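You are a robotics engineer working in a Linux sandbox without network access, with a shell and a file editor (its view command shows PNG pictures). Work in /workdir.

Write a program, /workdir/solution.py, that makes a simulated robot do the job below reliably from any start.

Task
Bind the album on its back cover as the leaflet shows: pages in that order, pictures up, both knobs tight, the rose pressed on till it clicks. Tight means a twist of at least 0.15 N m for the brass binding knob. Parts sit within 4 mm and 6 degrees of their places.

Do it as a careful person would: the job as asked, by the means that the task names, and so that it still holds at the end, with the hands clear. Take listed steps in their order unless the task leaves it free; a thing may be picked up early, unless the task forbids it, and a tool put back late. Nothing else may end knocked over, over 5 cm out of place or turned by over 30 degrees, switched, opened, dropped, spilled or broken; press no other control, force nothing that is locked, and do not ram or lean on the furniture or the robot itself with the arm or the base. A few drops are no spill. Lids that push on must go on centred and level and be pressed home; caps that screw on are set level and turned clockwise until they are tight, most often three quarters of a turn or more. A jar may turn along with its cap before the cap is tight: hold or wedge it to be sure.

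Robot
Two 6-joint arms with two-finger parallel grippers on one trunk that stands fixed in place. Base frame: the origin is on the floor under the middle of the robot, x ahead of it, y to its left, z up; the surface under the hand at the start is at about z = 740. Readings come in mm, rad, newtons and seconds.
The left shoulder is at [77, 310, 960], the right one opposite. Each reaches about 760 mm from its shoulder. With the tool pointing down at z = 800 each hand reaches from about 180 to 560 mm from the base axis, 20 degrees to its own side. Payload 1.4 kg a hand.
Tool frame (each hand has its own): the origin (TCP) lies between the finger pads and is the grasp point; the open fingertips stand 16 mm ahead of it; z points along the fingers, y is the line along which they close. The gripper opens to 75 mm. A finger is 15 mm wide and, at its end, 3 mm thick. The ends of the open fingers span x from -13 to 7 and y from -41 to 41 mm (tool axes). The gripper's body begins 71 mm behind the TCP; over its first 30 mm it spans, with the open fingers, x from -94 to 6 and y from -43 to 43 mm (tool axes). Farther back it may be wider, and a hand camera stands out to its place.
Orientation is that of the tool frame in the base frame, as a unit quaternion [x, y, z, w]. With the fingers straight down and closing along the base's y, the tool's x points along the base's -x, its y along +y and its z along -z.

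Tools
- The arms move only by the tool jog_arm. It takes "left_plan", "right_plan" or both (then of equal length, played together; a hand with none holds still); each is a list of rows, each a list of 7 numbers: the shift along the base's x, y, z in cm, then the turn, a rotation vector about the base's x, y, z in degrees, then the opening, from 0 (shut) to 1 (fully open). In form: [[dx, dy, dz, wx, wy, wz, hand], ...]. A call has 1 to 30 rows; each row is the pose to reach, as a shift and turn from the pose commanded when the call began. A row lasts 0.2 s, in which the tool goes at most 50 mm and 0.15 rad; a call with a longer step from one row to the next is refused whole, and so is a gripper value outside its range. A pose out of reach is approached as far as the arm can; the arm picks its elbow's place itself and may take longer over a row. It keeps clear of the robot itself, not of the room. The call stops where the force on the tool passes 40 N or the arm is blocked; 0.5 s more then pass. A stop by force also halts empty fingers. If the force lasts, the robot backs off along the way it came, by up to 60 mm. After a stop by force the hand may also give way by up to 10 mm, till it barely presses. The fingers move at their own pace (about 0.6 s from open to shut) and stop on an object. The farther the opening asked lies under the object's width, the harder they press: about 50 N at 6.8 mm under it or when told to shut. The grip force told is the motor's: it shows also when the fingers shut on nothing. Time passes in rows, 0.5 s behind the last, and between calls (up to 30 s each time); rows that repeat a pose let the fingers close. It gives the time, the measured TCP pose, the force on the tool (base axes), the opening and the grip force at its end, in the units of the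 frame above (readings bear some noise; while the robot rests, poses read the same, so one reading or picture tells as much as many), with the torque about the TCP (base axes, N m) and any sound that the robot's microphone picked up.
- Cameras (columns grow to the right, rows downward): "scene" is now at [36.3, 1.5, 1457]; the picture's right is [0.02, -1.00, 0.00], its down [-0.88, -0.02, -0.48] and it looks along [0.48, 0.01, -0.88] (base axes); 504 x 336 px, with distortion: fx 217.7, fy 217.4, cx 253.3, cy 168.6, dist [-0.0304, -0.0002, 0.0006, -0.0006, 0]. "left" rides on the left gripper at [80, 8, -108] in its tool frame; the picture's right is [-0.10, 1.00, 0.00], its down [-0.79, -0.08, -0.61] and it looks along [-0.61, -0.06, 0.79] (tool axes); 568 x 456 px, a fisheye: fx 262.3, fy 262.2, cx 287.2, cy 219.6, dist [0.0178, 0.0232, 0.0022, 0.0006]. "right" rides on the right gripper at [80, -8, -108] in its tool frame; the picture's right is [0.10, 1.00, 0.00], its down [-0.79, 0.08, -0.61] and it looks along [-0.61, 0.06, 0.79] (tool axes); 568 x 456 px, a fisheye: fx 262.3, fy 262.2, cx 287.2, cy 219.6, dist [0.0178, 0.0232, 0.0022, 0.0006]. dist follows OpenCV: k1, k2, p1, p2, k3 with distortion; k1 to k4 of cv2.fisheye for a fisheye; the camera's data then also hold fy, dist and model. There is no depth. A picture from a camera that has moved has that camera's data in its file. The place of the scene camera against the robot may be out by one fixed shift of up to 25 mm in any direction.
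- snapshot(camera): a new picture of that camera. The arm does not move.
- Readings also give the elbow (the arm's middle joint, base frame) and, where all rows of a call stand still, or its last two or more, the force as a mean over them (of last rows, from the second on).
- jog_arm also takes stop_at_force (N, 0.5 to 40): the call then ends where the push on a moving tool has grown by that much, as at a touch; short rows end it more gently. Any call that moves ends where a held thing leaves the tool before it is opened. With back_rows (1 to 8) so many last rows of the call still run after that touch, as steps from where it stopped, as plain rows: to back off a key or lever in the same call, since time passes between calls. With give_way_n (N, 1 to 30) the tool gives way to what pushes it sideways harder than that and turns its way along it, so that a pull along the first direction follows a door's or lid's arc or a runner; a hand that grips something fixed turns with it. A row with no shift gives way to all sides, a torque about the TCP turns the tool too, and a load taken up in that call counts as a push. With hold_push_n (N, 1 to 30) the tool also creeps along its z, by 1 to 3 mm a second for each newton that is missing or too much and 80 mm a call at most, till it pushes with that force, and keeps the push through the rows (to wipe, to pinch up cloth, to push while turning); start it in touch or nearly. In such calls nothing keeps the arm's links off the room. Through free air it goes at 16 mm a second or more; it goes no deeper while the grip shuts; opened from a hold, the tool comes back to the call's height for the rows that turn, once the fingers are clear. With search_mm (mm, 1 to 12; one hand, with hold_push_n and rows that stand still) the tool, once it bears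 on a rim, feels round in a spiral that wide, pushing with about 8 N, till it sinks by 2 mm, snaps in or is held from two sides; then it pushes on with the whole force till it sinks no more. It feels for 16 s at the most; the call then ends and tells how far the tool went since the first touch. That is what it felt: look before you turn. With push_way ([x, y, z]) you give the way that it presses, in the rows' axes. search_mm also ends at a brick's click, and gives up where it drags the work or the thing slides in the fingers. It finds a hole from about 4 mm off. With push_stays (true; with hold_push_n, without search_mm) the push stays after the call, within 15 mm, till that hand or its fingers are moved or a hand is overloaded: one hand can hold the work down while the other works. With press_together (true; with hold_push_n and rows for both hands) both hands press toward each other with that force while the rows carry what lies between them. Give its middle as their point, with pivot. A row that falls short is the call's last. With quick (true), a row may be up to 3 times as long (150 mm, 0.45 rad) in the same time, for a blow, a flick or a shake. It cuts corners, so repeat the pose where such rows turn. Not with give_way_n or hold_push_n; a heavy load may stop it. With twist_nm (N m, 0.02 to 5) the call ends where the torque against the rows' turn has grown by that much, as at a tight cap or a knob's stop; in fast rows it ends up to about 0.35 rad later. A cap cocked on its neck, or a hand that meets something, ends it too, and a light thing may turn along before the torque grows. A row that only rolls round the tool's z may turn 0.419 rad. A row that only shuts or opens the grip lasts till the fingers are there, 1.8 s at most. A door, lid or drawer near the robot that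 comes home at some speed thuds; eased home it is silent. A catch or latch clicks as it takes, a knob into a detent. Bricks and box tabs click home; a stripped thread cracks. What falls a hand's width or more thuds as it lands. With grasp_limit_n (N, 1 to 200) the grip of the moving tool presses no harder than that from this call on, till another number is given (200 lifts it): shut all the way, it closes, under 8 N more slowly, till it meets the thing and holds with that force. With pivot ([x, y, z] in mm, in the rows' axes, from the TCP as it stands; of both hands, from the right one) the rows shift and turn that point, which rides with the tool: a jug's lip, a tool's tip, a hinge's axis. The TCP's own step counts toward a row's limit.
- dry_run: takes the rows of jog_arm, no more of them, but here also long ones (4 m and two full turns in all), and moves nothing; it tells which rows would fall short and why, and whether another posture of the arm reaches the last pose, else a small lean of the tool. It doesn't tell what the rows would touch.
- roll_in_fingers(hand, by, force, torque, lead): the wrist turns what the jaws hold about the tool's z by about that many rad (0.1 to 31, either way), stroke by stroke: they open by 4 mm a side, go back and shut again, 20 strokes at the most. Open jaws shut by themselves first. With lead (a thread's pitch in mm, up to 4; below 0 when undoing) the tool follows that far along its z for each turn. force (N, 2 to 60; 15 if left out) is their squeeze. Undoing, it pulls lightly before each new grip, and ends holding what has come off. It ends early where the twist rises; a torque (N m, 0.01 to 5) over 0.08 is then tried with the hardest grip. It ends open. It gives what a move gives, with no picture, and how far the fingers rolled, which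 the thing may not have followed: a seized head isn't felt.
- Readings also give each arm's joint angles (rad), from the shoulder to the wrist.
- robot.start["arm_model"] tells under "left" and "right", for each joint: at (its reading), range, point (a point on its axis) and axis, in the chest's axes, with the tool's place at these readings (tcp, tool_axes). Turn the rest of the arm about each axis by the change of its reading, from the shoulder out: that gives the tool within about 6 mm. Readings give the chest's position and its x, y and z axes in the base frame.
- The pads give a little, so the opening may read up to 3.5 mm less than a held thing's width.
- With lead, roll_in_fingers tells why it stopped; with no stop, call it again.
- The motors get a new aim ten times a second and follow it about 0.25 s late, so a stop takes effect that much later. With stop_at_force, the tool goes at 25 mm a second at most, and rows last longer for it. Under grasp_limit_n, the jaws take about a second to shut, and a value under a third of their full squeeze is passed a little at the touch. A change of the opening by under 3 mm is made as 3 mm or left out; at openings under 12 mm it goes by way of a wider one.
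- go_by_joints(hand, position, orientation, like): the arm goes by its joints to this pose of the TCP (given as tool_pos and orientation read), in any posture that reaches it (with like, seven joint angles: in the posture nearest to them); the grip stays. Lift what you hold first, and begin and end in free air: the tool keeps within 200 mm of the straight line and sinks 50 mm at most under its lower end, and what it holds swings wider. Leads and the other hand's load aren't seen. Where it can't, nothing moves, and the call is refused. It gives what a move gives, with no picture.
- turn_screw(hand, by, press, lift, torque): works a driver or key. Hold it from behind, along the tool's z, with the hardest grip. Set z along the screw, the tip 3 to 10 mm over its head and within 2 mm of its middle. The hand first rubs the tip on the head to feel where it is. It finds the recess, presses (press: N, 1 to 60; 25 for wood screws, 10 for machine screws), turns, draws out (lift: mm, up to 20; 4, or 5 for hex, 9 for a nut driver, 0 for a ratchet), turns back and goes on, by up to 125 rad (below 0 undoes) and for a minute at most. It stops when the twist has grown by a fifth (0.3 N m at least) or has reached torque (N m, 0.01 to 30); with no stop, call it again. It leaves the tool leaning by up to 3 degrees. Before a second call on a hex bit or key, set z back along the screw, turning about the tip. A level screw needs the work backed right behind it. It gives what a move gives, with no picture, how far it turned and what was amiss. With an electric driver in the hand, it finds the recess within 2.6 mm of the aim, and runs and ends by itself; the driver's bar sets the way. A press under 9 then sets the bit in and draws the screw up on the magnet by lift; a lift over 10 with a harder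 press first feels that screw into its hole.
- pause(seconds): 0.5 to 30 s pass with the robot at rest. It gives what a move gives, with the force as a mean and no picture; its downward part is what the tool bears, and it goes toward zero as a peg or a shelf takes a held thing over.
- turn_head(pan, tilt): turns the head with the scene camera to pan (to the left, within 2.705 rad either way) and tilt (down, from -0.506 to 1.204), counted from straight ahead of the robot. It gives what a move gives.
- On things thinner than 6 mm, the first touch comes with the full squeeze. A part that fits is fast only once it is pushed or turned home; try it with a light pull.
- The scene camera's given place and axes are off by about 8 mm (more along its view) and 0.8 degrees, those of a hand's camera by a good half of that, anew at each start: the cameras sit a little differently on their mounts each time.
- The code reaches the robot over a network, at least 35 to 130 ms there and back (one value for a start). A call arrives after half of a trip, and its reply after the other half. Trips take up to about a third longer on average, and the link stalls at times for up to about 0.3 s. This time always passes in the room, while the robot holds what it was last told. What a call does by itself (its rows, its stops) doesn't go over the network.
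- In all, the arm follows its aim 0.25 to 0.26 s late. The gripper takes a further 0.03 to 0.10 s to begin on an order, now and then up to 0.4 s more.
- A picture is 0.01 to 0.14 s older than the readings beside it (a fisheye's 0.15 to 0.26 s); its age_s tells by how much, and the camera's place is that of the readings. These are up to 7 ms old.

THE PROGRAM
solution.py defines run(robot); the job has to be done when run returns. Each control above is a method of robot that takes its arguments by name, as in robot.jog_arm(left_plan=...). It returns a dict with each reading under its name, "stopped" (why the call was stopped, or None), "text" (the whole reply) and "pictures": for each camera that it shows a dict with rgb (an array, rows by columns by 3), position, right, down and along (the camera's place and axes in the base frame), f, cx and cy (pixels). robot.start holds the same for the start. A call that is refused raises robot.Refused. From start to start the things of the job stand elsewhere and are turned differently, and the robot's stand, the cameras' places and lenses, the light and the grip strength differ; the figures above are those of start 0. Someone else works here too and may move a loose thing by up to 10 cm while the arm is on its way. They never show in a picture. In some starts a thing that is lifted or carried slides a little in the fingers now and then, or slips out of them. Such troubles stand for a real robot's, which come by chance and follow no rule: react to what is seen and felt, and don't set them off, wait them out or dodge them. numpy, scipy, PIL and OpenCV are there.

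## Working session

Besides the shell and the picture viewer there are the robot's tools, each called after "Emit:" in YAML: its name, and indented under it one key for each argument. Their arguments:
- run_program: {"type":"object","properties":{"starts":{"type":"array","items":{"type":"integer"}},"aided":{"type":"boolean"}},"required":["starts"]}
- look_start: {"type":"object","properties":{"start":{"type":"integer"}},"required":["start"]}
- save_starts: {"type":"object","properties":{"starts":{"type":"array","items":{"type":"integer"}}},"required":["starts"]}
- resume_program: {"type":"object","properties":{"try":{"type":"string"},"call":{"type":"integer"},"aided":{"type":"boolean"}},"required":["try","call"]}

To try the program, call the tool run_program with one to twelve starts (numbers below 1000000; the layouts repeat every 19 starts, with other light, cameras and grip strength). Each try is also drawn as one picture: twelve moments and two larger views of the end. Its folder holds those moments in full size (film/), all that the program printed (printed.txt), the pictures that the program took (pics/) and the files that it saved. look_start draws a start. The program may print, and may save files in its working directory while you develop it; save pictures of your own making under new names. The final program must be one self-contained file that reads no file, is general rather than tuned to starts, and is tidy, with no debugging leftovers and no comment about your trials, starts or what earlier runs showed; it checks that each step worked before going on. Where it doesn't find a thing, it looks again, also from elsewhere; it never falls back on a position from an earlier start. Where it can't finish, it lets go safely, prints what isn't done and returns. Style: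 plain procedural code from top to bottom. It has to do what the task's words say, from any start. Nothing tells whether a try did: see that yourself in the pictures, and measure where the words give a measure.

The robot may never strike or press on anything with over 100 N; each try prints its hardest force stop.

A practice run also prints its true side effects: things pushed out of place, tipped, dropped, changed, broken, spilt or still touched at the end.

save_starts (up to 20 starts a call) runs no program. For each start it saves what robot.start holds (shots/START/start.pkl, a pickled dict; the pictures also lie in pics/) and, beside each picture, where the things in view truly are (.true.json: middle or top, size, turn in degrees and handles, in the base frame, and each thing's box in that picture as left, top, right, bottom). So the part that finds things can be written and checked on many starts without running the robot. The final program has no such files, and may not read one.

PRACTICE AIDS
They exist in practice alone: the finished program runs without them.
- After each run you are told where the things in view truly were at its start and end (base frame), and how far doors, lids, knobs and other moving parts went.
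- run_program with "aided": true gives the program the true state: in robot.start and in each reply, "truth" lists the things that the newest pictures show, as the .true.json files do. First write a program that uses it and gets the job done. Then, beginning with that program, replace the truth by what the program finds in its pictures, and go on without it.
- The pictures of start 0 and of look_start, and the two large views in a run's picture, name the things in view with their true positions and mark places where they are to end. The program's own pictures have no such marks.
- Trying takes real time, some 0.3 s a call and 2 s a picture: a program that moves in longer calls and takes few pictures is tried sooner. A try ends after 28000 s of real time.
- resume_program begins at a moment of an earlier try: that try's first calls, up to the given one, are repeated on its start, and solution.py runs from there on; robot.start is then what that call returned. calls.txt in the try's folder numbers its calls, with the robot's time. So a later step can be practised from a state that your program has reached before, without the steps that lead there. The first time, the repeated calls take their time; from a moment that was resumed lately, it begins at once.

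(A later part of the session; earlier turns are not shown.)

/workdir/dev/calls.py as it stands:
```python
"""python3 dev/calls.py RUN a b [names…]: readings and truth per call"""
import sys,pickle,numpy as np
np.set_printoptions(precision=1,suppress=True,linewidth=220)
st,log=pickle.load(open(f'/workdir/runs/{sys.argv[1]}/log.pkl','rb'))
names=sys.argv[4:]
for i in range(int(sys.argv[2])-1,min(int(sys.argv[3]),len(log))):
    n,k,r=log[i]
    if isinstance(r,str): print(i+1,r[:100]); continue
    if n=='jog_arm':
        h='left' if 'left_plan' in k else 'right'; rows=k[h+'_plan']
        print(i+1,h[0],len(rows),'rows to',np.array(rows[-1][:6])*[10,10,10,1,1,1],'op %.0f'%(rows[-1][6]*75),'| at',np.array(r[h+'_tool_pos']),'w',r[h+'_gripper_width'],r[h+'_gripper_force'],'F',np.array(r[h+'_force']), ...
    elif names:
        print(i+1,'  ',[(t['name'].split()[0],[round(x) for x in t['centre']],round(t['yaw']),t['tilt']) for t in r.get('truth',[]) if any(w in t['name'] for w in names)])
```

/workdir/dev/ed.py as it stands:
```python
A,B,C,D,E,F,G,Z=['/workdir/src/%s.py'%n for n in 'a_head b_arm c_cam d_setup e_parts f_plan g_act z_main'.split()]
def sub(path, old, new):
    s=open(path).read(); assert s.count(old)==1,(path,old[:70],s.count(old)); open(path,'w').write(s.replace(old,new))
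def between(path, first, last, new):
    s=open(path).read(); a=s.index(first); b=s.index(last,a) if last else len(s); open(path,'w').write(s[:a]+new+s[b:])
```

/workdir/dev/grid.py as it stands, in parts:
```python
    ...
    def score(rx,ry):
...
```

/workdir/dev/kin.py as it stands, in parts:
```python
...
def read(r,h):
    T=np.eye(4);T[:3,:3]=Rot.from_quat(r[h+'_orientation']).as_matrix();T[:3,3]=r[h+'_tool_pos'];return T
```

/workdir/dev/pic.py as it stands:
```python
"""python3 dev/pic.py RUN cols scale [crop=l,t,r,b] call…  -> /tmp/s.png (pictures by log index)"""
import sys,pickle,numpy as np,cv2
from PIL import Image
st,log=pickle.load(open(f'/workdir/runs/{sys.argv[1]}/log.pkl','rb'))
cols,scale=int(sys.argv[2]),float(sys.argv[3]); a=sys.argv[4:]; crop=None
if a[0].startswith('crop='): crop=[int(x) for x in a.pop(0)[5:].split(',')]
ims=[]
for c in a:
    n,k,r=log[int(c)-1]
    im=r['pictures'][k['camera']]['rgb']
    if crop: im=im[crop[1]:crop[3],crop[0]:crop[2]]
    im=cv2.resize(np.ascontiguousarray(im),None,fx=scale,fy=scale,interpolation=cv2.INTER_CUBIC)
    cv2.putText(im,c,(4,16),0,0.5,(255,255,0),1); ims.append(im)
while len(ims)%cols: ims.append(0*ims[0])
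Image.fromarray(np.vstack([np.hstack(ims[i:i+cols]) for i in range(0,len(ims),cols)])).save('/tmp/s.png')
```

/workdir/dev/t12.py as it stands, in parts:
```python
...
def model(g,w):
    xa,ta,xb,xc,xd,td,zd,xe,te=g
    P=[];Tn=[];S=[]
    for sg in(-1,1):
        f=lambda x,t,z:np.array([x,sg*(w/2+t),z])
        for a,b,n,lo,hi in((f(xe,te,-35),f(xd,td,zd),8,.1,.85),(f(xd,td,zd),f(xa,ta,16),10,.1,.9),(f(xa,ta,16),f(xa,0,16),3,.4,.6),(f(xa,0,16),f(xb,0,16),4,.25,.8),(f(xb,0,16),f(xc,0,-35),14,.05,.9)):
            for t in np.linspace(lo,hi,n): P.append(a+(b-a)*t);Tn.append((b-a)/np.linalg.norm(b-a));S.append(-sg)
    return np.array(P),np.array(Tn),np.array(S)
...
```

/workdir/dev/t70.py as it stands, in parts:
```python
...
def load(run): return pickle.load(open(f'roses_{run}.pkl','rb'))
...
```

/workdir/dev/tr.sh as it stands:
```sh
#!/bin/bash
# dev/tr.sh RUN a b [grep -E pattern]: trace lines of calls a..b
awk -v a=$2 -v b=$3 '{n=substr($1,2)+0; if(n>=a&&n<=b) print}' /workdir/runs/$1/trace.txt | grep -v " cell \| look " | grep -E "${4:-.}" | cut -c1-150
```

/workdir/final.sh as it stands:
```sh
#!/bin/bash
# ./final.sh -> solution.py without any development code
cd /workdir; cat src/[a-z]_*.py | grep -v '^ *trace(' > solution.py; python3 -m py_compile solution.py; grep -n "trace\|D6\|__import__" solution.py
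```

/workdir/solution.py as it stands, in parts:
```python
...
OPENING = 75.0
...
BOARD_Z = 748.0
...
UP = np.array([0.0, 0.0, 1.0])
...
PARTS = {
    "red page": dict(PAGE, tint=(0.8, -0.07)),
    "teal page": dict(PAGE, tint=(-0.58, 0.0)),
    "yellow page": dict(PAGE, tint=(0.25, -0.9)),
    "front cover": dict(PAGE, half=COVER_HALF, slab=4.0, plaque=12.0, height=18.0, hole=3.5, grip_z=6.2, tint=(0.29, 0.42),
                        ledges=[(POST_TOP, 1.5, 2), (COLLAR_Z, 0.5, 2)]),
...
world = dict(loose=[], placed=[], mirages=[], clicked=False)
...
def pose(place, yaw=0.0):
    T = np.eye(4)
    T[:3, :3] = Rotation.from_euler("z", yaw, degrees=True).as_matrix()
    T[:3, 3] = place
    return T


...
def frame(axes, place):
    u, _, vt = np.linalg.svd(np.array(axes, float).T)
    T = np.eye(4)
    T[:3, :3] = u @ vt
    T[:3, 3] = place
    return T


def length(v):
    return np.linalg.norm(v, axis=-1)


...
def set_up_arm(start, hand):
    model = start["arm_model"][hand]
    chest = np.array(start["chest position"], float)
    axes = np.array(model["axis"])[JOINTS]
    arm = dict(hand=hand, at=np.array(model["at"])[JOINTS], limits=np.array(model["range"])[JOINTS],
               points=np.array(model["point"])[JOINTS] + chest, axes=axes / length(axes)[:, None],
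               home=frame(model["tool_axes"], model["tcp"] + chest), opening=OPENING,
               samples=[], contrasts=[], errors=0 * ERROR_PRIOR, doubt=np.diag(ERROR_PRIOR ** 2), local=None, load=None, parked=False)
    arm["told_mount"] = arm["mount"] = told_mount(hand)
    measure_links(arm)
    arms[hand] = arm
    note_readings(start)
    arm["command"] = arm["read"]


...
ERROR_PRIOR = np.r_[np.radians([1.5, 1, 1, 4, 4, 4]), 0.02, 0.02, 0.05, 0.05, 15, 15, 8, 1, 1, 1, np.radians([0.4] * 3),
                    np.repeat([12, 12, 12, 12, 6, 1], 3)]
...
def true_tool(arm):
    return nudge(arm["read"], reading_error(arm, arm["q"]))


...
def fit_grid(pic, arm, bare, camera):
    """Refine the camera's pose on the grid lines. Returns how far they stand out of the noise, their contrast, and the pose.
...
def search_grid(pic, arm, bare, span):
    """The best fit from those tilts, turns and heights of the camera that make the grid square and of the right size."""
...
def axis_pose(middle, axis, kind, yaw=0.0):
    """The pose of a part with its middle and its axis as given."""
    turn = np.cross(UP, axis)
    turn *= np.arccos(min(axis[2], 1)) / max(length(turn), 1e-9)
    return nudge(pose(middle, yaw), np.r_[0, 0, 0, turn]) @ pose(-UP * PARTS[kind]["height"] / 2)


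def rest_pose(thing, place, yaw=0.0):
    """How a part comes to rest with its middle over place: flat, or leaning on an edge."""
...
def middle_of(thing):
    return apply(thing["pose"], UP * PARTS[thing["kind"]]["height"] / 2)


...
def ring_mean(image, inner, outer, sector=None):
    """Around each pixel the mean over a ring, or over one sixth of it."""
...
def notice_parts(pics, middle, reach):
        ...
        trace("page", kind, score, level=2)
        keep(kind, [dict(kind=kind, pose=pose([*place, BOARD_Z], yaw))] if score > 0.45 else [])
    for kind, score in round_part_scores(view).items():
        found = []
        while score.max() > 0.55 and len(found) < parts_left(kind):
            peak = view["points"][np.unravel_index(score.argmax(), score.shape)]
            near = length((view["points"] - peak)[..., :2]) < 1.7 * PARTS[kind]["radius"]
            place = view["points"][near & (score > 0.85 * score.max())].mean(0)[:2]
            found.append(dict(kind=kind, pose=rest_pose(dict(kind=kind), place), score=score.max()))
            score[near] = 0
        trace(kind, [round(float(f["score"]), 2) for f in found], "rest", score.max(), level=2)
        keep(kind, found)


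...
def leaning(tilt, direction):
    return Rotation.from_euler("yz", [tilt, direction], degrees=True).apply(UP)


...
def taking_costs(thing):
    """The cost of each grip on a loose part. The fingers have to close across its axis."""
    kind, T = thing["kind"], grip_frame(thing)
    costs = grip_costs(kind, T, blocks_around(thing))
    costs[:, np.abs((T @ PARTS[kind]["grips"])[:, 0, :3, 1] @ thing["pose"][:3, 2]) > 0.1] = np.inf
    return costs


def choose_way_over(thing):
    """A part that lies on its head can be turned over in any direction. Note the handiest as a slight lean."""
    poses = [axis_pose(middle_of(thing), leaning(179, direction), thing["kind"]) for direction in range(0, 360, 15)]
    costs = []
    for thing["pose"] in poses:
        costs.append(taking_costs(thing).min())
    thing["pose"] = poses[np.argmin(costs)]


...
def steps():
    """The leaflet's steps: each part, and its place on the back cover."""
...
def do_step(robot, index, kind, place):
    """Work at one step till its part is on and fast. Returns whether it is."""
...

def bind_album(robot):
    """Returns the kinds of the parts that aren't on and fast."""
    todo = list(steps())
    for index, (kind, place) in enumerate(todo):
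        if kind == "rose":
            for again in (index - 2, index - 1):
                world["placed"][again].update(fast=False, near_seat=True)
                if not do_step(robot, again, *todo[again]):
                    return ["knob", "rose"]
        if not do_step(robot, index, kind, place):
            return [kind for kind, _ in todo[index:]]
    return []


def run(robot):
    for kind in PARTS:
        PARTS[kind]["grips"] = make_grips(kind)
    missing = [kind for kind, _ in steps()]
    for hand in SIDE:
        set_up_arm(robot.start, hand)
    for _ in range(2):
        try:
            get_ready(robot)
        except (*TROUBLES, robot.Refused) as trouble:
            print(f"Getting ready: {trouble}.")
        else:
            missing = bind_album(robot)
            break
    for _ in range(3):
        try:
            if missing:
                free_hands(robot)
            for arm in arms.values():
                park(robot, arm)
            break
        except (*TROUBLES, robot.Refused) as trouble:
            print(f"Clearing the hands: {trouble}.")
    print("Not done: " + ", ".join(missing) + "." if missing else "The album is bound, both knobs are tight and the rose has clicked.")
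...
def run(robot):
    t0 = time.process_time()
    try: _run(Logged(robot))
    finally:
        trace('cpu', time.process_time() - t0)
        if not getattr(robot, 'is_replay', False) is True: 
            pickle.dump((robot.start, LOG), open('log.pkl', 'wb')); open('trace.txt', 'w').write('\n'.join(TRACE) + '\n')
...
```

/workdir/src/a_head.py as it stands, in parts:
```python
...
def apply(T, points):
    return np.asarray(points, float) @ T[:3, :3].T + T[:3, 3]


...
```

```bash
cd /workdir; python3 dev/calls.py 035_start119 428 446 | cut -c1-175; dev/tr.sh 035_start119 440 600 "stroke |is at|STEP|peck|taken" | cut -c1-110
```

```text
429 l 7 rows to [  1.8   2.5 -39.2   0.3   0.1   0.1] op 40 | at [437.4 526.6 767.2] w 39.6 0.1 F [ 0.6 -0.1 -0.2] Mz 0.01   
431 l 1 rows to [-1.  -1.9 -3.1 -0.4  0.8 -0.6] op 40 | at [435.2 524.5 762.2] w 39.6 0.0 F [-1.8 -1.1  0.2] Mz 0.02   
432 l 2 rows to [0. 0. 0. 0. 0. 0.] op 0 | at [435.6 523.9 762.2] w 23.8 59.0 F [ 0.3 -0.2  2. ] Mz 0.0   
434 l 2 rows to [ 0.  0. 20.  0.  0.  0.] op 0 | at [432.2 521.3 775.4] w 23.8 59.0 F [-0.1  0.5 -0.9] Mz -0.01   
436 l 27 rows to [ -55.9 -213.5   11.9   -1.1    2.3  -89. ] op 0 | at [379.4 309.5 796.2] w 23.8 58.6 F [ 0.  -0.1  0. ] Mz 0.0   
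438 l 7 rows to [ -0.2  -0.2 -28.   -0.   -0.1  -0.1] op 0 | at [381.  309.  768.9] w 23.8 59.5 F [-0.9 -0.3  4.8] Mz 0.0   
439 l 2 rows to [0. 0. 0. 0. 0. 0.] op 40 | at [380.1 309.1 767. ] w 39.8 0.0 F [0.3 0.2 0.4] Mz 0.03   
440 l 4 rows to [ 0.  0. 45.  0.  0.  0.] op 40 | at [378.9 309.2 807.5] w 39.8 0.1 F [ 1.4 -0.4 -0.8] Mz 0.01   
441 l 9 rows to [ 2.5 -0.1 -5.6  0.  14.9  0.1] op 40 | at [383.3 307.7 805.7] w 39.8 0.0 F [-0.7  0.4  0.3] Mz 0.0   
443 l 7 rows to [ -2.9  -2.6 -38.3   0.2   0.1  -0.1] op 40 | at [381.3 306.5 767.9] w 39.8 0.1 F [0.3 0.  0.8] Mz 0.04   
445 l 1 rows to [-2.9  2.6 -3.2  0.2  0.4 -0.6] op 40 | at [378.9 307.8 765. ] w 39.8 0.1 F [ 0.4 -0.8  2.6] Mz 0.0   
446 l 2 rows to [0. 0. 0. 0. 0. 0.] op 0 | at [379.  308.8 764.9] w 23.8 58.8 F [ 0.2 -0.2  0.9] Mz 0.02   
[440 680s] STEP knob left [5. 0.] 0.19 False [384. 301. 748.]
[457 698s] peck 0 48.59 [ 0.1  -0.58] 0.0 0.18 [0.1 0.1 4.5]
[462 702s] taken? 4.67 6.03
[464 704s] peck 0 47.47 [-1.92  2.03] 0.0 0.4 [-1.7 -1.   2.3]
[468 710s] is at knob [-2.13  0.57  0.   -0.   -0.    0.  ] 0.75
[471 719s] is at knob [-1.94  1.17 -0.   -0.   -0.    0.  ] 0.83
[479 731s] stroke 223.58 -0.02 [ 0.3 -0.6 -0.1] 23.5 [0. 0. 0.]
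[497 759s] stroke 447.51 0.02 [-1.7  1.1  3.9] 23.5 [-0.12 -0.01  1.73]
[513 784s] stroke 671.1 -0.02 [-1.2  1.6  3.4] 23.8 [-1.05  0.68  1.94]
[520 803s] stroke 895.04 0.01 [ 1.9 -0.1  1.3] 23.1 [-1.6   0.69  1.68]
[532 826s] stroke 1119.24 0.05 [0.9 0.8 3.2] 23.8 [-1.37  1.04  1.69]
[544 848s] stroke 1342.82 -0.0 [-0.4  0.1  3.1] 23.1 [-1.1   0.18  2.28]
[556 871s] stroke 1566.9 0.04 [ 1.2 -0.9  3.3] 23.8 [-1.24 -0.58  1.77]
[569 896s] stroke 1791.11 0.04 [ 0.8 -0.1  2.9] 23.1 [-1.2  -0.03  1.33]
[582 923s] stroke 2015.42 0.0 [2.4 0.8 0.7] 23.8 [-1.15  0.08  1.73]
[597 948s] stroke 2149.9 0.4 [-0.3 -1.6  3. ] 23.1 [-0.53  0.01  1.75]
```

```bash
cd /workdir; python3 dev/calls.py 035_start119 413 427 | cut -c1-150; python3 dev/calls.py 035_start119 597 618 | cut -c1-150; dev/tr.sh 035_start119 300 423 "stroke |is at|STEP|peck|taken|album" | cut -c1-110
```

```text
413 l 2 rows to [0. 0. 0. 0. 0. 0.] op 40 | at [434.8 162.1 808.8] w 39.6 0.0 F [ 0.2  1.7 -0.3] Mz -0.03   
414 l 30 rows to [  -3.5   -0.9    0.4    2.7    5.7 -142.9] op 40 | at [432.1 159.1 807.4] w 39.6 0.1 F [ 0.9 -0.2 -0.3] Mz -0.03   
415 l 1 rows to [ 0.  -0.1  0.1 -0.1 -0.3  7.5] op 40 | at [432.6 159.6 806.4] w 39.6 0.1 F [ 0.6  0.4 -0.2] Mz 0.01   
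417 l 2 rows to [0. 0. 0. 0. 0. 0.] op 0 | at [432.6 159.4 806.4] w 23.5 59.3 F [ 0.4 -0.9  0.1] Mz 0.06   
418 l 9 rows to [ -1.3   2.4  -7.7   0.9   2.3 -36. ] op 0 | at [431.3 160.4 805.8] w 23.5 59.1 F [ 0.2 -0.9  2.7] Mz 0.02   
419 l 9 rows to [  0.5   0.2   0.6   0.1   1.5 -35. ] op 0 | at [431.1 161.7 806.2] w 23.5 58.7 F [-0.5 -0.5  1.7] Mz 0.01   
420 l 9 rows to [  0.4  -0.1   0.8   0.2   1.4 -34.7] op 0 | at [431.6 162.9 807. ] w 23.5 59.4 F [ 0.1 -0.8  1.2] Mz 0.12   
421 l 9 rows to [  0.2  -0.1   0.7   0.2   1.4 -34.3] op 0 | at [432.5 163.  807.8] w 23.5 58.6 F [-1.  -1.6  1.8] Mz 0.49   
422 l 2 rows to [ 0.   0.1  0.  -0.   0.  -2.5] op 0 | at [432.4 162.7 807.6] w 23.5 59.3 F [ 0.8 -0.2  2.6] Mz 0.48   
423 l 1 rows to [ 1.1 -0.9  4.1 -0.2 -0.5  4.3] op 0 | at [432.6 163.3 807.6] w 23.5 59.0 F [-0.5  0.1  0.5] Mz 0.02   
424 l 2 rows to [0. 0. 0. 0. 0. 0.] op 40 | at [432.6 162.8 807.4] w 39.6 0.1 F [-1.   1.5  0.2] Mz 0.01   
425 l 4 rows to [ 0.  0. 45.  0.  0.  0.] op 40 | at [431.9 164.  847.4] w 39.6 0.1 F [-1.4  0.1 -0.8] Mz 0.01   
426 l 30 rows to [  2.1 360.7 -18.1   6.7 -22.5 136.7] op 40 | at [437.6 519.2 835.4] w 39.6 0.1 F [-2.1 -0.6  0.5] Mz -0.02   
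427 l 3 rows to [  0.    0.  -30.6  -0.   -0.    0. ] op 40 | at [435.5 521.4 803.3] w 39.6 0.0 F [-0.1 -0.6 -0.2] Mz 0.02   
597 l 2 rows to [ 0.   0.1  0.  -0.   0.  -2.5] op 0 | at [367.9 163.5 807.3] w 23.1 59.4 F [-0.3 -1.6  3. ] Mz 0.4   
598 l 1 rows to [ 1.3 -0.6  3.2  0.1 -0.4  4.2] op 0 | at [368.  163.8 807.6] w 23.1 58.9 F [0.1 1.1 0. ] Mz -0.03   
599 l 2 rows to [0. 0. 0. 0. 0. 0.] op 40 | at [367.9 163.7 807.6] w 40.3 0.1 F [-0.1  0.8  0. ] Mz -0.02   
600 l 4 rows to [ 0.  0. 45.  0.  0.  0.] op 40 | at [367.1 163.2 847.3] w 40.3 0.1 F [ 1.7 -0.2  0.2] Mz -0.01   
601 l 25 rows to [ 65.2  -1.9 -16.   -2.7  -5.4 134.9] op 40 | at [432.7 160.3 836.7] w 40.3 0.0 F [-0.7 -0.4  0.2] Mz -0.02   
603 l 4 rows to [  0.5   1.4 -33.2   0.    0.1   0. ] op 40 | at [435.  160.3 806.3] w 40.3 0.2 F [-0.4  0.4 -0.9] Mz 0.02   
605 l 1 rows to [-2.1  1.5 -0.7  0.3  0.1 -0.6] op 40 | at [433.  161.7 804.5] w 40.3 0.0 F [ 0.4 -0.1  0.4] Mz 0.03   
607 l 2 rows to [0. 0. 0. 0. 0. 0.] op 0 | at [431.7 161.9 804.3] w 24.0 58.9 F [-0.1  0.3  1.7] Mz -0.02   
608 l 2 rows to [ 0.1  0.   0.   0.  -0.  -2.5] op 0 | at [431.6 162.3 804.3] w 23.8 58.5 F [ 1.3 -0.5  1.4] Mz 0.02   
609 l 2 rows to [ 0.1  0.   0.  -0.  -0.  -2.5] op 0 | at [431.3 162.4 804.4] w 23.8 58.6 F [ 0.2 -1.4  0.5] Mz 0.04   
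610 l 2 rows to [ 0.1  0.   0.  -0.  -0.  -2.5] op 0 | at [431.2 162.3 804.7] w 23.8 59.0 F [ 0.1 -0.2 -0.1] Mz 0.06   
611 l 2 rows to [ 0.1  0.   0.   0.  -0.  -2.5] op 0 | at [431.1 162.7 804.7] w 23.8 59.0 F [ 0.  -0.1  1.1] Mz 0.08   
612 l 9 rows to [ -3.1  -0.9  -0.9   0.8   2.4 -34.6] op 0 | at [430.4 162.1 804.4] w 23.8 59.2 F [ 1.2 -1.5  0.7] Mz 0.12   
613 l 9 rows to [  0.5  -0.2   0.7   0.1   1.4 -34.2] op 0 | at [430.4 162.9 805.2] w 23.8 58.8 F [ 2.  -1.6  1.1] Mz 0.08   
614 l 9 rows to [  0.4  -0.1   0.8   0.2   1.4 -34.1] op 0 | at [430.4 162.4 805.9] w 23.8 58.4 F [ 1.7 -0.7  1.7] Mz 0.1   
615 l 9 rows to [  0.2  -0.    0.7   0.2   1.4 -34.2] op 0 | at [432.2 162.8 806.4] w 23.5 58.7 F [-1.2 -0.1  2.6] Mz 0.1   
616 l 9 rows to [ -0.1   0.1   0.4   0.3   1.4 -33.9] op 0 | at [434.  161.4 807.1] w 23.5 59.3 F [-0.4 -0.5  1. ] Mz 0.24   
617 l 2 rows to [ 0.   0.1  0.  -0.  -0.  -2.5] op 0 | at [434.2 161.5 806.7] w 23.3 59.0 F [-0.4 -0.4  1.1] Mz 0.1   
618 l 2 rows to [ 0.   0.1  0.  -0.  -0.  -2.5] op 0 | at [434.3 161.5 806.7] w 23.3 59.4 F [-0.7  0.1  0.7] Mz 0.11   
[300 397s] peck 1 36.9 [0.07 0.72] 0.08 0.87 [0.5 0.2 3. ]
[304 400s] is at front cover [ 0.46  0.61 -0.97 -0.17  0.49  0.  ] 0.93
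[304 400s] album [-0.49 -0.48] -0.02 0.76
[304 400s] STEP knob left [20.  0.] 2.55 False [523.63 494.1  748.  ]
[323 426s] peck 0 46.13 [0.79 1.08] -0.0 0.37 [-0.7  0.4  3. ]
[327 432s] is at knob [ 0.25  1.11  0.   -0.   -0.   -0.  ] 0.98
[327 432s] album [ 0.52 -0.56] -0.83 0.88
[329 437s] is at knob [ 0.7   0.51 -0.   -0.    0.    0.  ] 0.92
[333 448s] stroke 224.7 0.01 [ 1.8 -0.5  1.6] 23.8 [0. 0. 0.]
[340 465s] stroke 449.03 0.03 [ 1.3 -0.2  0.6] 23.3 [-0.63  0.69  1.47]
[352 488s] stroke 672.75 0.02 [-1.9  1.9  2.5] 23.8 [-0.47 -0.06  1.53]
[359 507s] stroke 893.98 -0.02 [-0.6  0.3  0.2] 23.3 [-0.52 -0.26  1.88]
[371 530s] stroke 1118.33 0.0 [2.2 0.3 0.8] 23.8 [-0.01  0.43  1.98]
[378 549s] stroke 1342.53 0.06 [2.5 0.6 1.5] 23.3 [-0.12  0.49  2.05]
[385 568s] stroke 1566.9 0.03 [ 0.3 -0.2  1. ] 23.8 [-0.06  0.62  1.63]
[398 593s] stroke 1790.65 0.03 [-0.9  1.2  3.6] 23.3 [-0.23  0.49  2.24]
[411 620s] stroke 2014.66 0.03 [1.  0.2 2.6] 23.5 [-0.72  0.32  2.61]
[422 642s] stroke 2152.93 0.48 [ 0.8 -0.2  2.6] 23.5 [-0.24  0.97  2.59]
```

```bash
cd /workdir; python3 dev/pic.py 035_start119 4 2.5 crop=190,60,370,260 415 468 602 604 636 677 680 683 2>&1 | tail -1; grep -n "snapshot" runs/035_start119/calls.txt | awk -F'[: ]' '$2>405 && $2<425 || $2>596 && $2<660 {printf "%s ", $2}'
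```

```text
KeyError: 'camera'
416 602 604 606 636 638 640 648 651 654 658 
```

```bash
cd /workdir; cat > dev/t71.py <<'E'
import pickle,numpy as np
from scipy.spatial.transform import Rotation as R
T={113:([(530,384,-40),(539,340,-95)],[(483,63,-97),(419,63,87)]),
114:([(366,337,-141),(461,128,51)],[(418,64,-166),(482,64,-157)]),
116:([(440,404,95),(598,93,128)],[(532,63,52),(468,64,134)]),
117:([(588,351,59),(511,376,158)],[(468,64,53),(532,64,108)]),
119:([(438,527,59),(524,503,91)],[(367,164,-150),(431,164,-78)]),
120:([(621,406,-142),(513,415,-18)],[(469,114,-132),(533,113,-68)]),
122:([(445,547,-85),(499,549,10)],[(433,213,-140),(369,214,29)]),
123:([(475,162,-38),(403,166,-10)],[(419,114,57),(483,113,-13)])}
for s,(a,b) in T.items():
    st,log=pickle.load(open(f'/workdir/runs/035_start{s}/log.pkl','rb'))
    ks=[dict(p=np.array(k[:2],float),yaw=k[2],tot=0) for k in a]
    prev={};held={}
    for n,k,r in log:
        if isinstance(r,str) or n!='jog_arm': continue
        for h in ('left','right'):
            w,f=r[h+'_gripper_width'],r[h+'_gripper_force']; Q=R.from_quat(r[h+'_orientation']); y=Q.apply([0,1,0]); yaw=np.degrees(np.arctan2(y[1],y[0])); p=np.array(r[h+'_tool_pos'][:2])
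            on=22<w<25 and f>30
            if on and held.get(h) is None: held[h]=min(ks,key=lambda k:np.linalg.norm(k['p']-p))
            elif on:
                d=(yaw-prev[h]+180)%360-180
                rows=k.get(h+'_plan')
                if rows and len(rows)>20 and d>0 and rows[-1][5]*rows[len(rows)//2][5]<0: d-=360
                held[h]['tot']+=d; held[h]['p']=p
            else: held[h]=None
            prev[h]=yaw
    for k in ks:
        e=min(b,key=lambda e:np.linalg.norm(k['p']-e[:2]))
        print(s,e[:2],'true minus predicted yaw %.0f'%((e[2]-k['yaw']-k['tot']+180)%360-180))
    del st,log
E
python3 dev/t71.py
```

```text
113 (483, 63) true minus predicted yaw 1
113 (419, 63) true minus predicted yaw -1
114 (418, 64) true minus predicted yaw 4
114 (482, 64) true minus predicted yaw 9
116 (532, 63) true minus predicted yaw 1
116 (468, 64) true minus predicted yaw 22
117 (468, 64) true minus predicted yaw 14
117 (532, 64) true minus predicted yaw 27
119 (367, 164) true minus predicted yaw -7
119 (431, 164) true minus predicted yaw 41
120 (469, 114) true minus predicted yaw 16
120 (533, 113) true minus predicted yaw 14
122 (433, 213) true minus predicted yaw 12
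122 (369, 214) true minus predicted yaw 10
123 (419, 114) true minus predicted yaw 12
123 (483, 113) true minus predicted yaw -3
```

```bash
cd /workdir/dev; cat > e1.py <<'E'
from ed import *
between(Z,'def bind_album','def run(','''def retighten(robot, todo):
    """The stack can settle under one knob as the other is tightened. Try them by turns, till one hardly gives."""
    knobs = [index for index, (kind, _) in enumerate(todo) if kind == "knob"]
    for count, index in enumerate(knobs * 3):
        knob = world["placed"][index]
        before = knob["turn"]
        knob.update(fast=False, near_seat=True)
        if not do_step(robot, index, *todo[index]):
            return False
        if count > 0 and knob["turn"] - before < 45:
            break
    return True


def bind_album(robot):
    """Returns the kinds of the parts that aren't on and fast."""
    todo = list(steps())
    for index, (kind, place) in enumerate(todo):
        if kind == "rose" and not retighten(robot, todo):
            return ["knob", "rose"]
        if not do_step(robot, index, kind, place):
            return [kind for kind, _ in todo[index:]]
    return []


''')
sub(E,'''pose=rest_pose(dict(kind=kind), place), score=score.max()))''','''pose=rest_pose(dict(kind=kind), place)))''')
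sub(E,'''[round(float(f["score"]), 2) for f in found], "rest"''','''len(found), "rest"''')
E
python3 e1.py; cd ..; ./final.sh; python3 -m pyflakes solution.py 2>&1 | head; wc -l solution.py; awk 'length>125{print FILENAME":"FNR": "length}' solution.py | wc -l; awk 'length>130{print FNR": "$0}' solution.py; python3 - <<'E'
import ast,re
src=open('/workdir/solution.py').read(); t=ast.parse(src)
names=[n.id for n in ast.walk(t) if isinstance(n,ast.Name) and isinstance(n.ctx,ast.Load)]
for n in t.body:
    if isinstance(n,ast.FunctionDef):
        if n.name not in names and n.name!='run': print('unused fn',n.name)
        st={x.id for x in ast.walk(n) if isinstance(x,ast.Name) and isinstance(x.ctx,ast.Store)}|{a.arg for a in n.args.args}
        ld={x.id for x in ast.walk(n) if isinstance(x,ast.Name) and isinstance(x.ctx,ast.Load)}
        if st-ld-{'_'}: print(n.name,'unused',st-ld-{'_'})
    if isinstance(n,ast.Assign):
        for x in ast.walk(n):
            if isinstance(x,ast.Name) and isinstance(x.ctx,ast.Store) and x.id not in names: print('unused const',x.id)
keys=set(re.findall(r'[(, ](\w+)=',src))
for k in sorted(keys):
    if f'"{k}"' not in src: print(k,end=' ')
E
```

```text
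python3.13: No module named pyflakes
1972 solution.py
22
167:                samples=[], contrasts=[], errors=0 * ERROR_PRIOR, doubt=np.diag(ERROR_PRIOR ** 2), local=None, load=None, parked=False)
312:             world["lost"] = thing["kind"], (true_tool(arm) @ thing["in_hand"] @ pose(UP * PARTS[thing["kind"]]["height"] / 2))[:3, 3]
801:         score, contrast, camera = max(fit_grid(pic, arm, bare, pic["pose"]), search_grid(pic, arm, bare, 2), key=lambda fit: fit[0])
1003:     ring = [np.minimum(ring_mean(wood, 5, 7.5, k), np.maximum((ring_mean(light, 5, 7.5, k) - hole) / 0.5, alone)) for k in range(6)]
1685:         if abs(miss[:3] @ pic["tool"][:3, 1]) < 1.5 + 2 * slack and length(miss[:2]) < 2.5 + 2 * slack and -1.3 - slack < miss[2] < depth + slack:
1710:     """Turn the gripped knob clockwise: briskly while it runs free, in small steps once the twist rises. Returns the turn reached."""
1877:     plan, thing = min(options, key=lambda option: option[0]["cost"] - 100 * (middle_of(option[1])[2] > BOARD_Z + 6.5 and kind == "ring"))
1972:     print("Not done: " + ", ".join(missing) + "." if missing else "The album is bound, both knobs are tight and the rose has clicked.")
bins borderValue bounds camera default degrees endpoint enough flags indexing initial keepdims liked margin pan period pitch repeat sector share smooth strict stride tilt twist_nm value wall way weights yaw 
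```

```bash
cd /workdir/dev; cat > e1.py <<'E'
from ed import *
sub(B,'''               home=frame(model["tool_axes"], model["tcp"] + chest), opening=OPENING,
               samples=[], contrasts=[], errors=0 * ERROR_PRIOR, doubt=np.diag(ERROR_PRIOR ** 2), local=None, load=None, parked=False)''',
'''               home=frame(model["tool_axes"], model["tcp"] + chest), opening=OPENING, load=None, parked=False,
               samples=[], contrasts=[], errors=0 * ERROR_PRIOR, doubt=np.diag(ERROR_PRIOR ** 2), local=None)''')
sub(B,'''(true_tool(arm) @ thing["in_hand"] @ pose(UP * PARTS[thing["kind"]]["height"] / 2))[:3, 3]''','''middle_of(dict(thing, pose=true_tool(arm) @ thing["in_hand"]))''')
sub(D,'''        score, contrast, camera = max(fit_grid(pic, arm, bare, pic["pose"]), search_grid(pic, arm, bare, 2), key=lambda fit: fit[0])
''','''        fits = fit_grid(pic, arm, bare, pic["pose"]), search_grid(pic, arm, bare, 2)
        score, contrast, camera = max(fits, key=lambda fit: fit[0])
''')
sub(E,'''    ring = [np.minimum(ring_mean(wood, 5, 7.5, k), np.maximum((ring_mean(light, 5, 7.5, k) - hole) / 0.5, alone)) for k in range(6)]
''','''    ring = [ring_mean(wood, 5, 7.5, k) for k in range(6)]
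    ring += [np.maximum((ring_mean(light, 5, 7.5, k) - hole) / 0.5, alone) for k in range(6)]
''')
sub(G,'''        if abs(miss[:3] @ pic["tool"][:3, 1]) < 1.5 + 2 * slack and length(miss[:2]) < 2.5 + 2 * slack and -1.3 - slack < miss[2] < depth + slack:
''','''        centred = abs(miss[:3] @ pic["tool"][:3, 1]) < 1.5 + 2 * slack and length(miss[:2]) < 2.5 + 2 * slack
        if centred and -1.3 - slack < miss[2] < depth + slack:
''')
sub(G,'''briskly while it runs free, in small steps once the twist rises. Returns the turn reached."""''','''briskly while it runs free, in small steps once the twist rises.

    Returns the turn reached.
    """''')
sub(Z,'''    plan, thing = min(options, key=lambda option: option[0]["cost"] - 100 * (middle_of(option[1])[2] > BOARD_Z + 6.5 and kind == "ring"))
''','''    on_top = [(plan, thing) for plan, thing in options if kind == "ring" and middle_of(thing)[2] > BOARD_Z + 6.5]
    plan, thing = min(on_top or options, key=lambda option: option[0]["cost"])
''')
sub(Z,'''    print("Not done: " + ", ".join(missing) + "." if missing else "The album is bound, both knobs are tight and the rose has clicked.")''',
'''    if missing:
        print(f"Not done: {', '.join(missing)}.")
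    else:
        print("The album is bound, both knobs are tight and the rose has clicked.")''')
sub(F,'''    poses = [axis_pose(middle_of(thing), leaning(179, direction), thing["kind"]) for direction in range(0, 360, 15)]
    costs = []
    for thing["pose"] in poses:
        costs.append(taking_costs(thing).min())
    thing["pose"] = poses[np.argmin(costs)]
''','''    middle, options = middle_of(thing), []
    for direction in range(0, 360, 15):
        thing["pose"] = axis_pose(middle, leaning(179, direction), thing["kind"])
        options.append((taking_costs(thing).min(), thing["pose"]))
    thing["pose"] = min(options, key=lambda option: option[0])[1]
''')
E
python3 e1.py; cd ..; ./final.sh;  awk 'length>124{print FNR": "$0}' solution.py; grep -n "#" solution.py | grep -v "# -----" | cut -c1-150
```

```text
72:     "ring": dict(count=6, radius=9.0, height=8.0, rim=(8.9, 0.8, 7.2), bore=(3.5, 7.2, 7.2), grip_z=1.5, room=14, rights_from=45,
600:     """Refine the camera's pose on the grid lines. Returns how far they stand out of the noise, their contrast, and the pose.
699:     """The grid repeats. Shift the camera by whole cells, so that the board's edges and the back cover show in their places."""
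819:         poses = [hand_pose([place[0] - back, place[1], 910], bearing_to(arm, place) / 2, pitch) for back in range(0, 200, 20)]
944:         free, bare = (sample(np.float32(mask), pixels) > 0.99 for mask in (pic["free"], hide_blocks(pic, album_blocks()[1:])))
998:     petals = within(tint, [0.05, -0.3], [0.2, 0.08]) | (view["colour"][..., 1] > 235) & within(tint, [-0.1, -0.12], [0.2, 0.2])
1000:     ground = within(tint, [-0.15, -0.25], [0.05, 0.12]) | within(tint, [0.17, -3.0], [0.8, -0.15]) | label | on_album | ~seen
1009:     possible = (ring_mean(view["seen"], 0, 8) > 0.99) & (clearance(points, album_blocks()[1:3]) > 6) & (off_board(points) < 130)
1139:                 slope = np.stack([np.sum((project(pic, points + d) - pixels) * normals, 1) for d in np.eye(3) / 100], 1) * 100
1192:         maps.append(sum(cv2.matchTemplate(np.float32(image * free), np.float32(shape), cv2.TM_CCORR) for image, shape in layers))
1207:         guesses = [(leaning(tilt, 360 * k / count), grounds + height) for tilt, height, count in ROSE_RESTS for k in range(count)]
1213:             score = np.mean([sample(maps[k], (40 + 2 * (spots - middle) @ across.T)[..., ::-1]) for across, maps in matches], 0)
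1224:         T, share = max((fit_pose(pics, T, kind, [5] * 6, (2 * reach, reach, 3, 2, 2)) for T in starts), key=lambda fit: fit[1])
1363:     lean = np.interp(tilt_of(T), [0, part["rights_from"], 45, 90, 180], [0, part["rights_from"], part["rights_from"], 45, 95])
1423:     """The hand and the grip that can turn a placed knob farthest in one stroke, and the turns that the stroke runs between."""
1502:         require(travel(robot, arm, nudge(tool, 40 * UP), open_width(kind, plan["grip"])), f"the way to the {kind} is blocked")
30:# Outline of a finger as its camera sees it: tool x, thickness outward from the pad, tool z.
33:# Points on the shut fingers, on the gripper's body and camera, and on the camera's line of sight, in the tool frame.
47:# A post is a shaft with a collar, over which it narrows to its tip. Heights are above the board.
50:# A knob starts this high on its thread, which has a lead of 1 mm. It is turned this far as it is set on,
51:# and in the end to this twist (N m).
56:# The rose as flat balls: height of the middle, radius and half thickness.
58:# The ways it can come to rest: tilt, height of its middle, and in how many directions.
62:# A part's pose has its origin in the middle of its underside. tint is its colour against the board's.
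63:# ledges are where it can catch on its way down: height above the board, play, and how far it sinks once past.
240:# Joint offsets, sag of four joints under gravity, place of the base, what is left of the camera's mounting,
241:# and shifts that grow with each joint's angle.
674:# Lightness at half weight and two colour differences, so that a part's edge outweighs its shadow's.
```

```bash
cd /workdir; grep -c "trace\|pickle\|open(" solution.py; cp solution.py dev/final_036.py
```

```text
0
```

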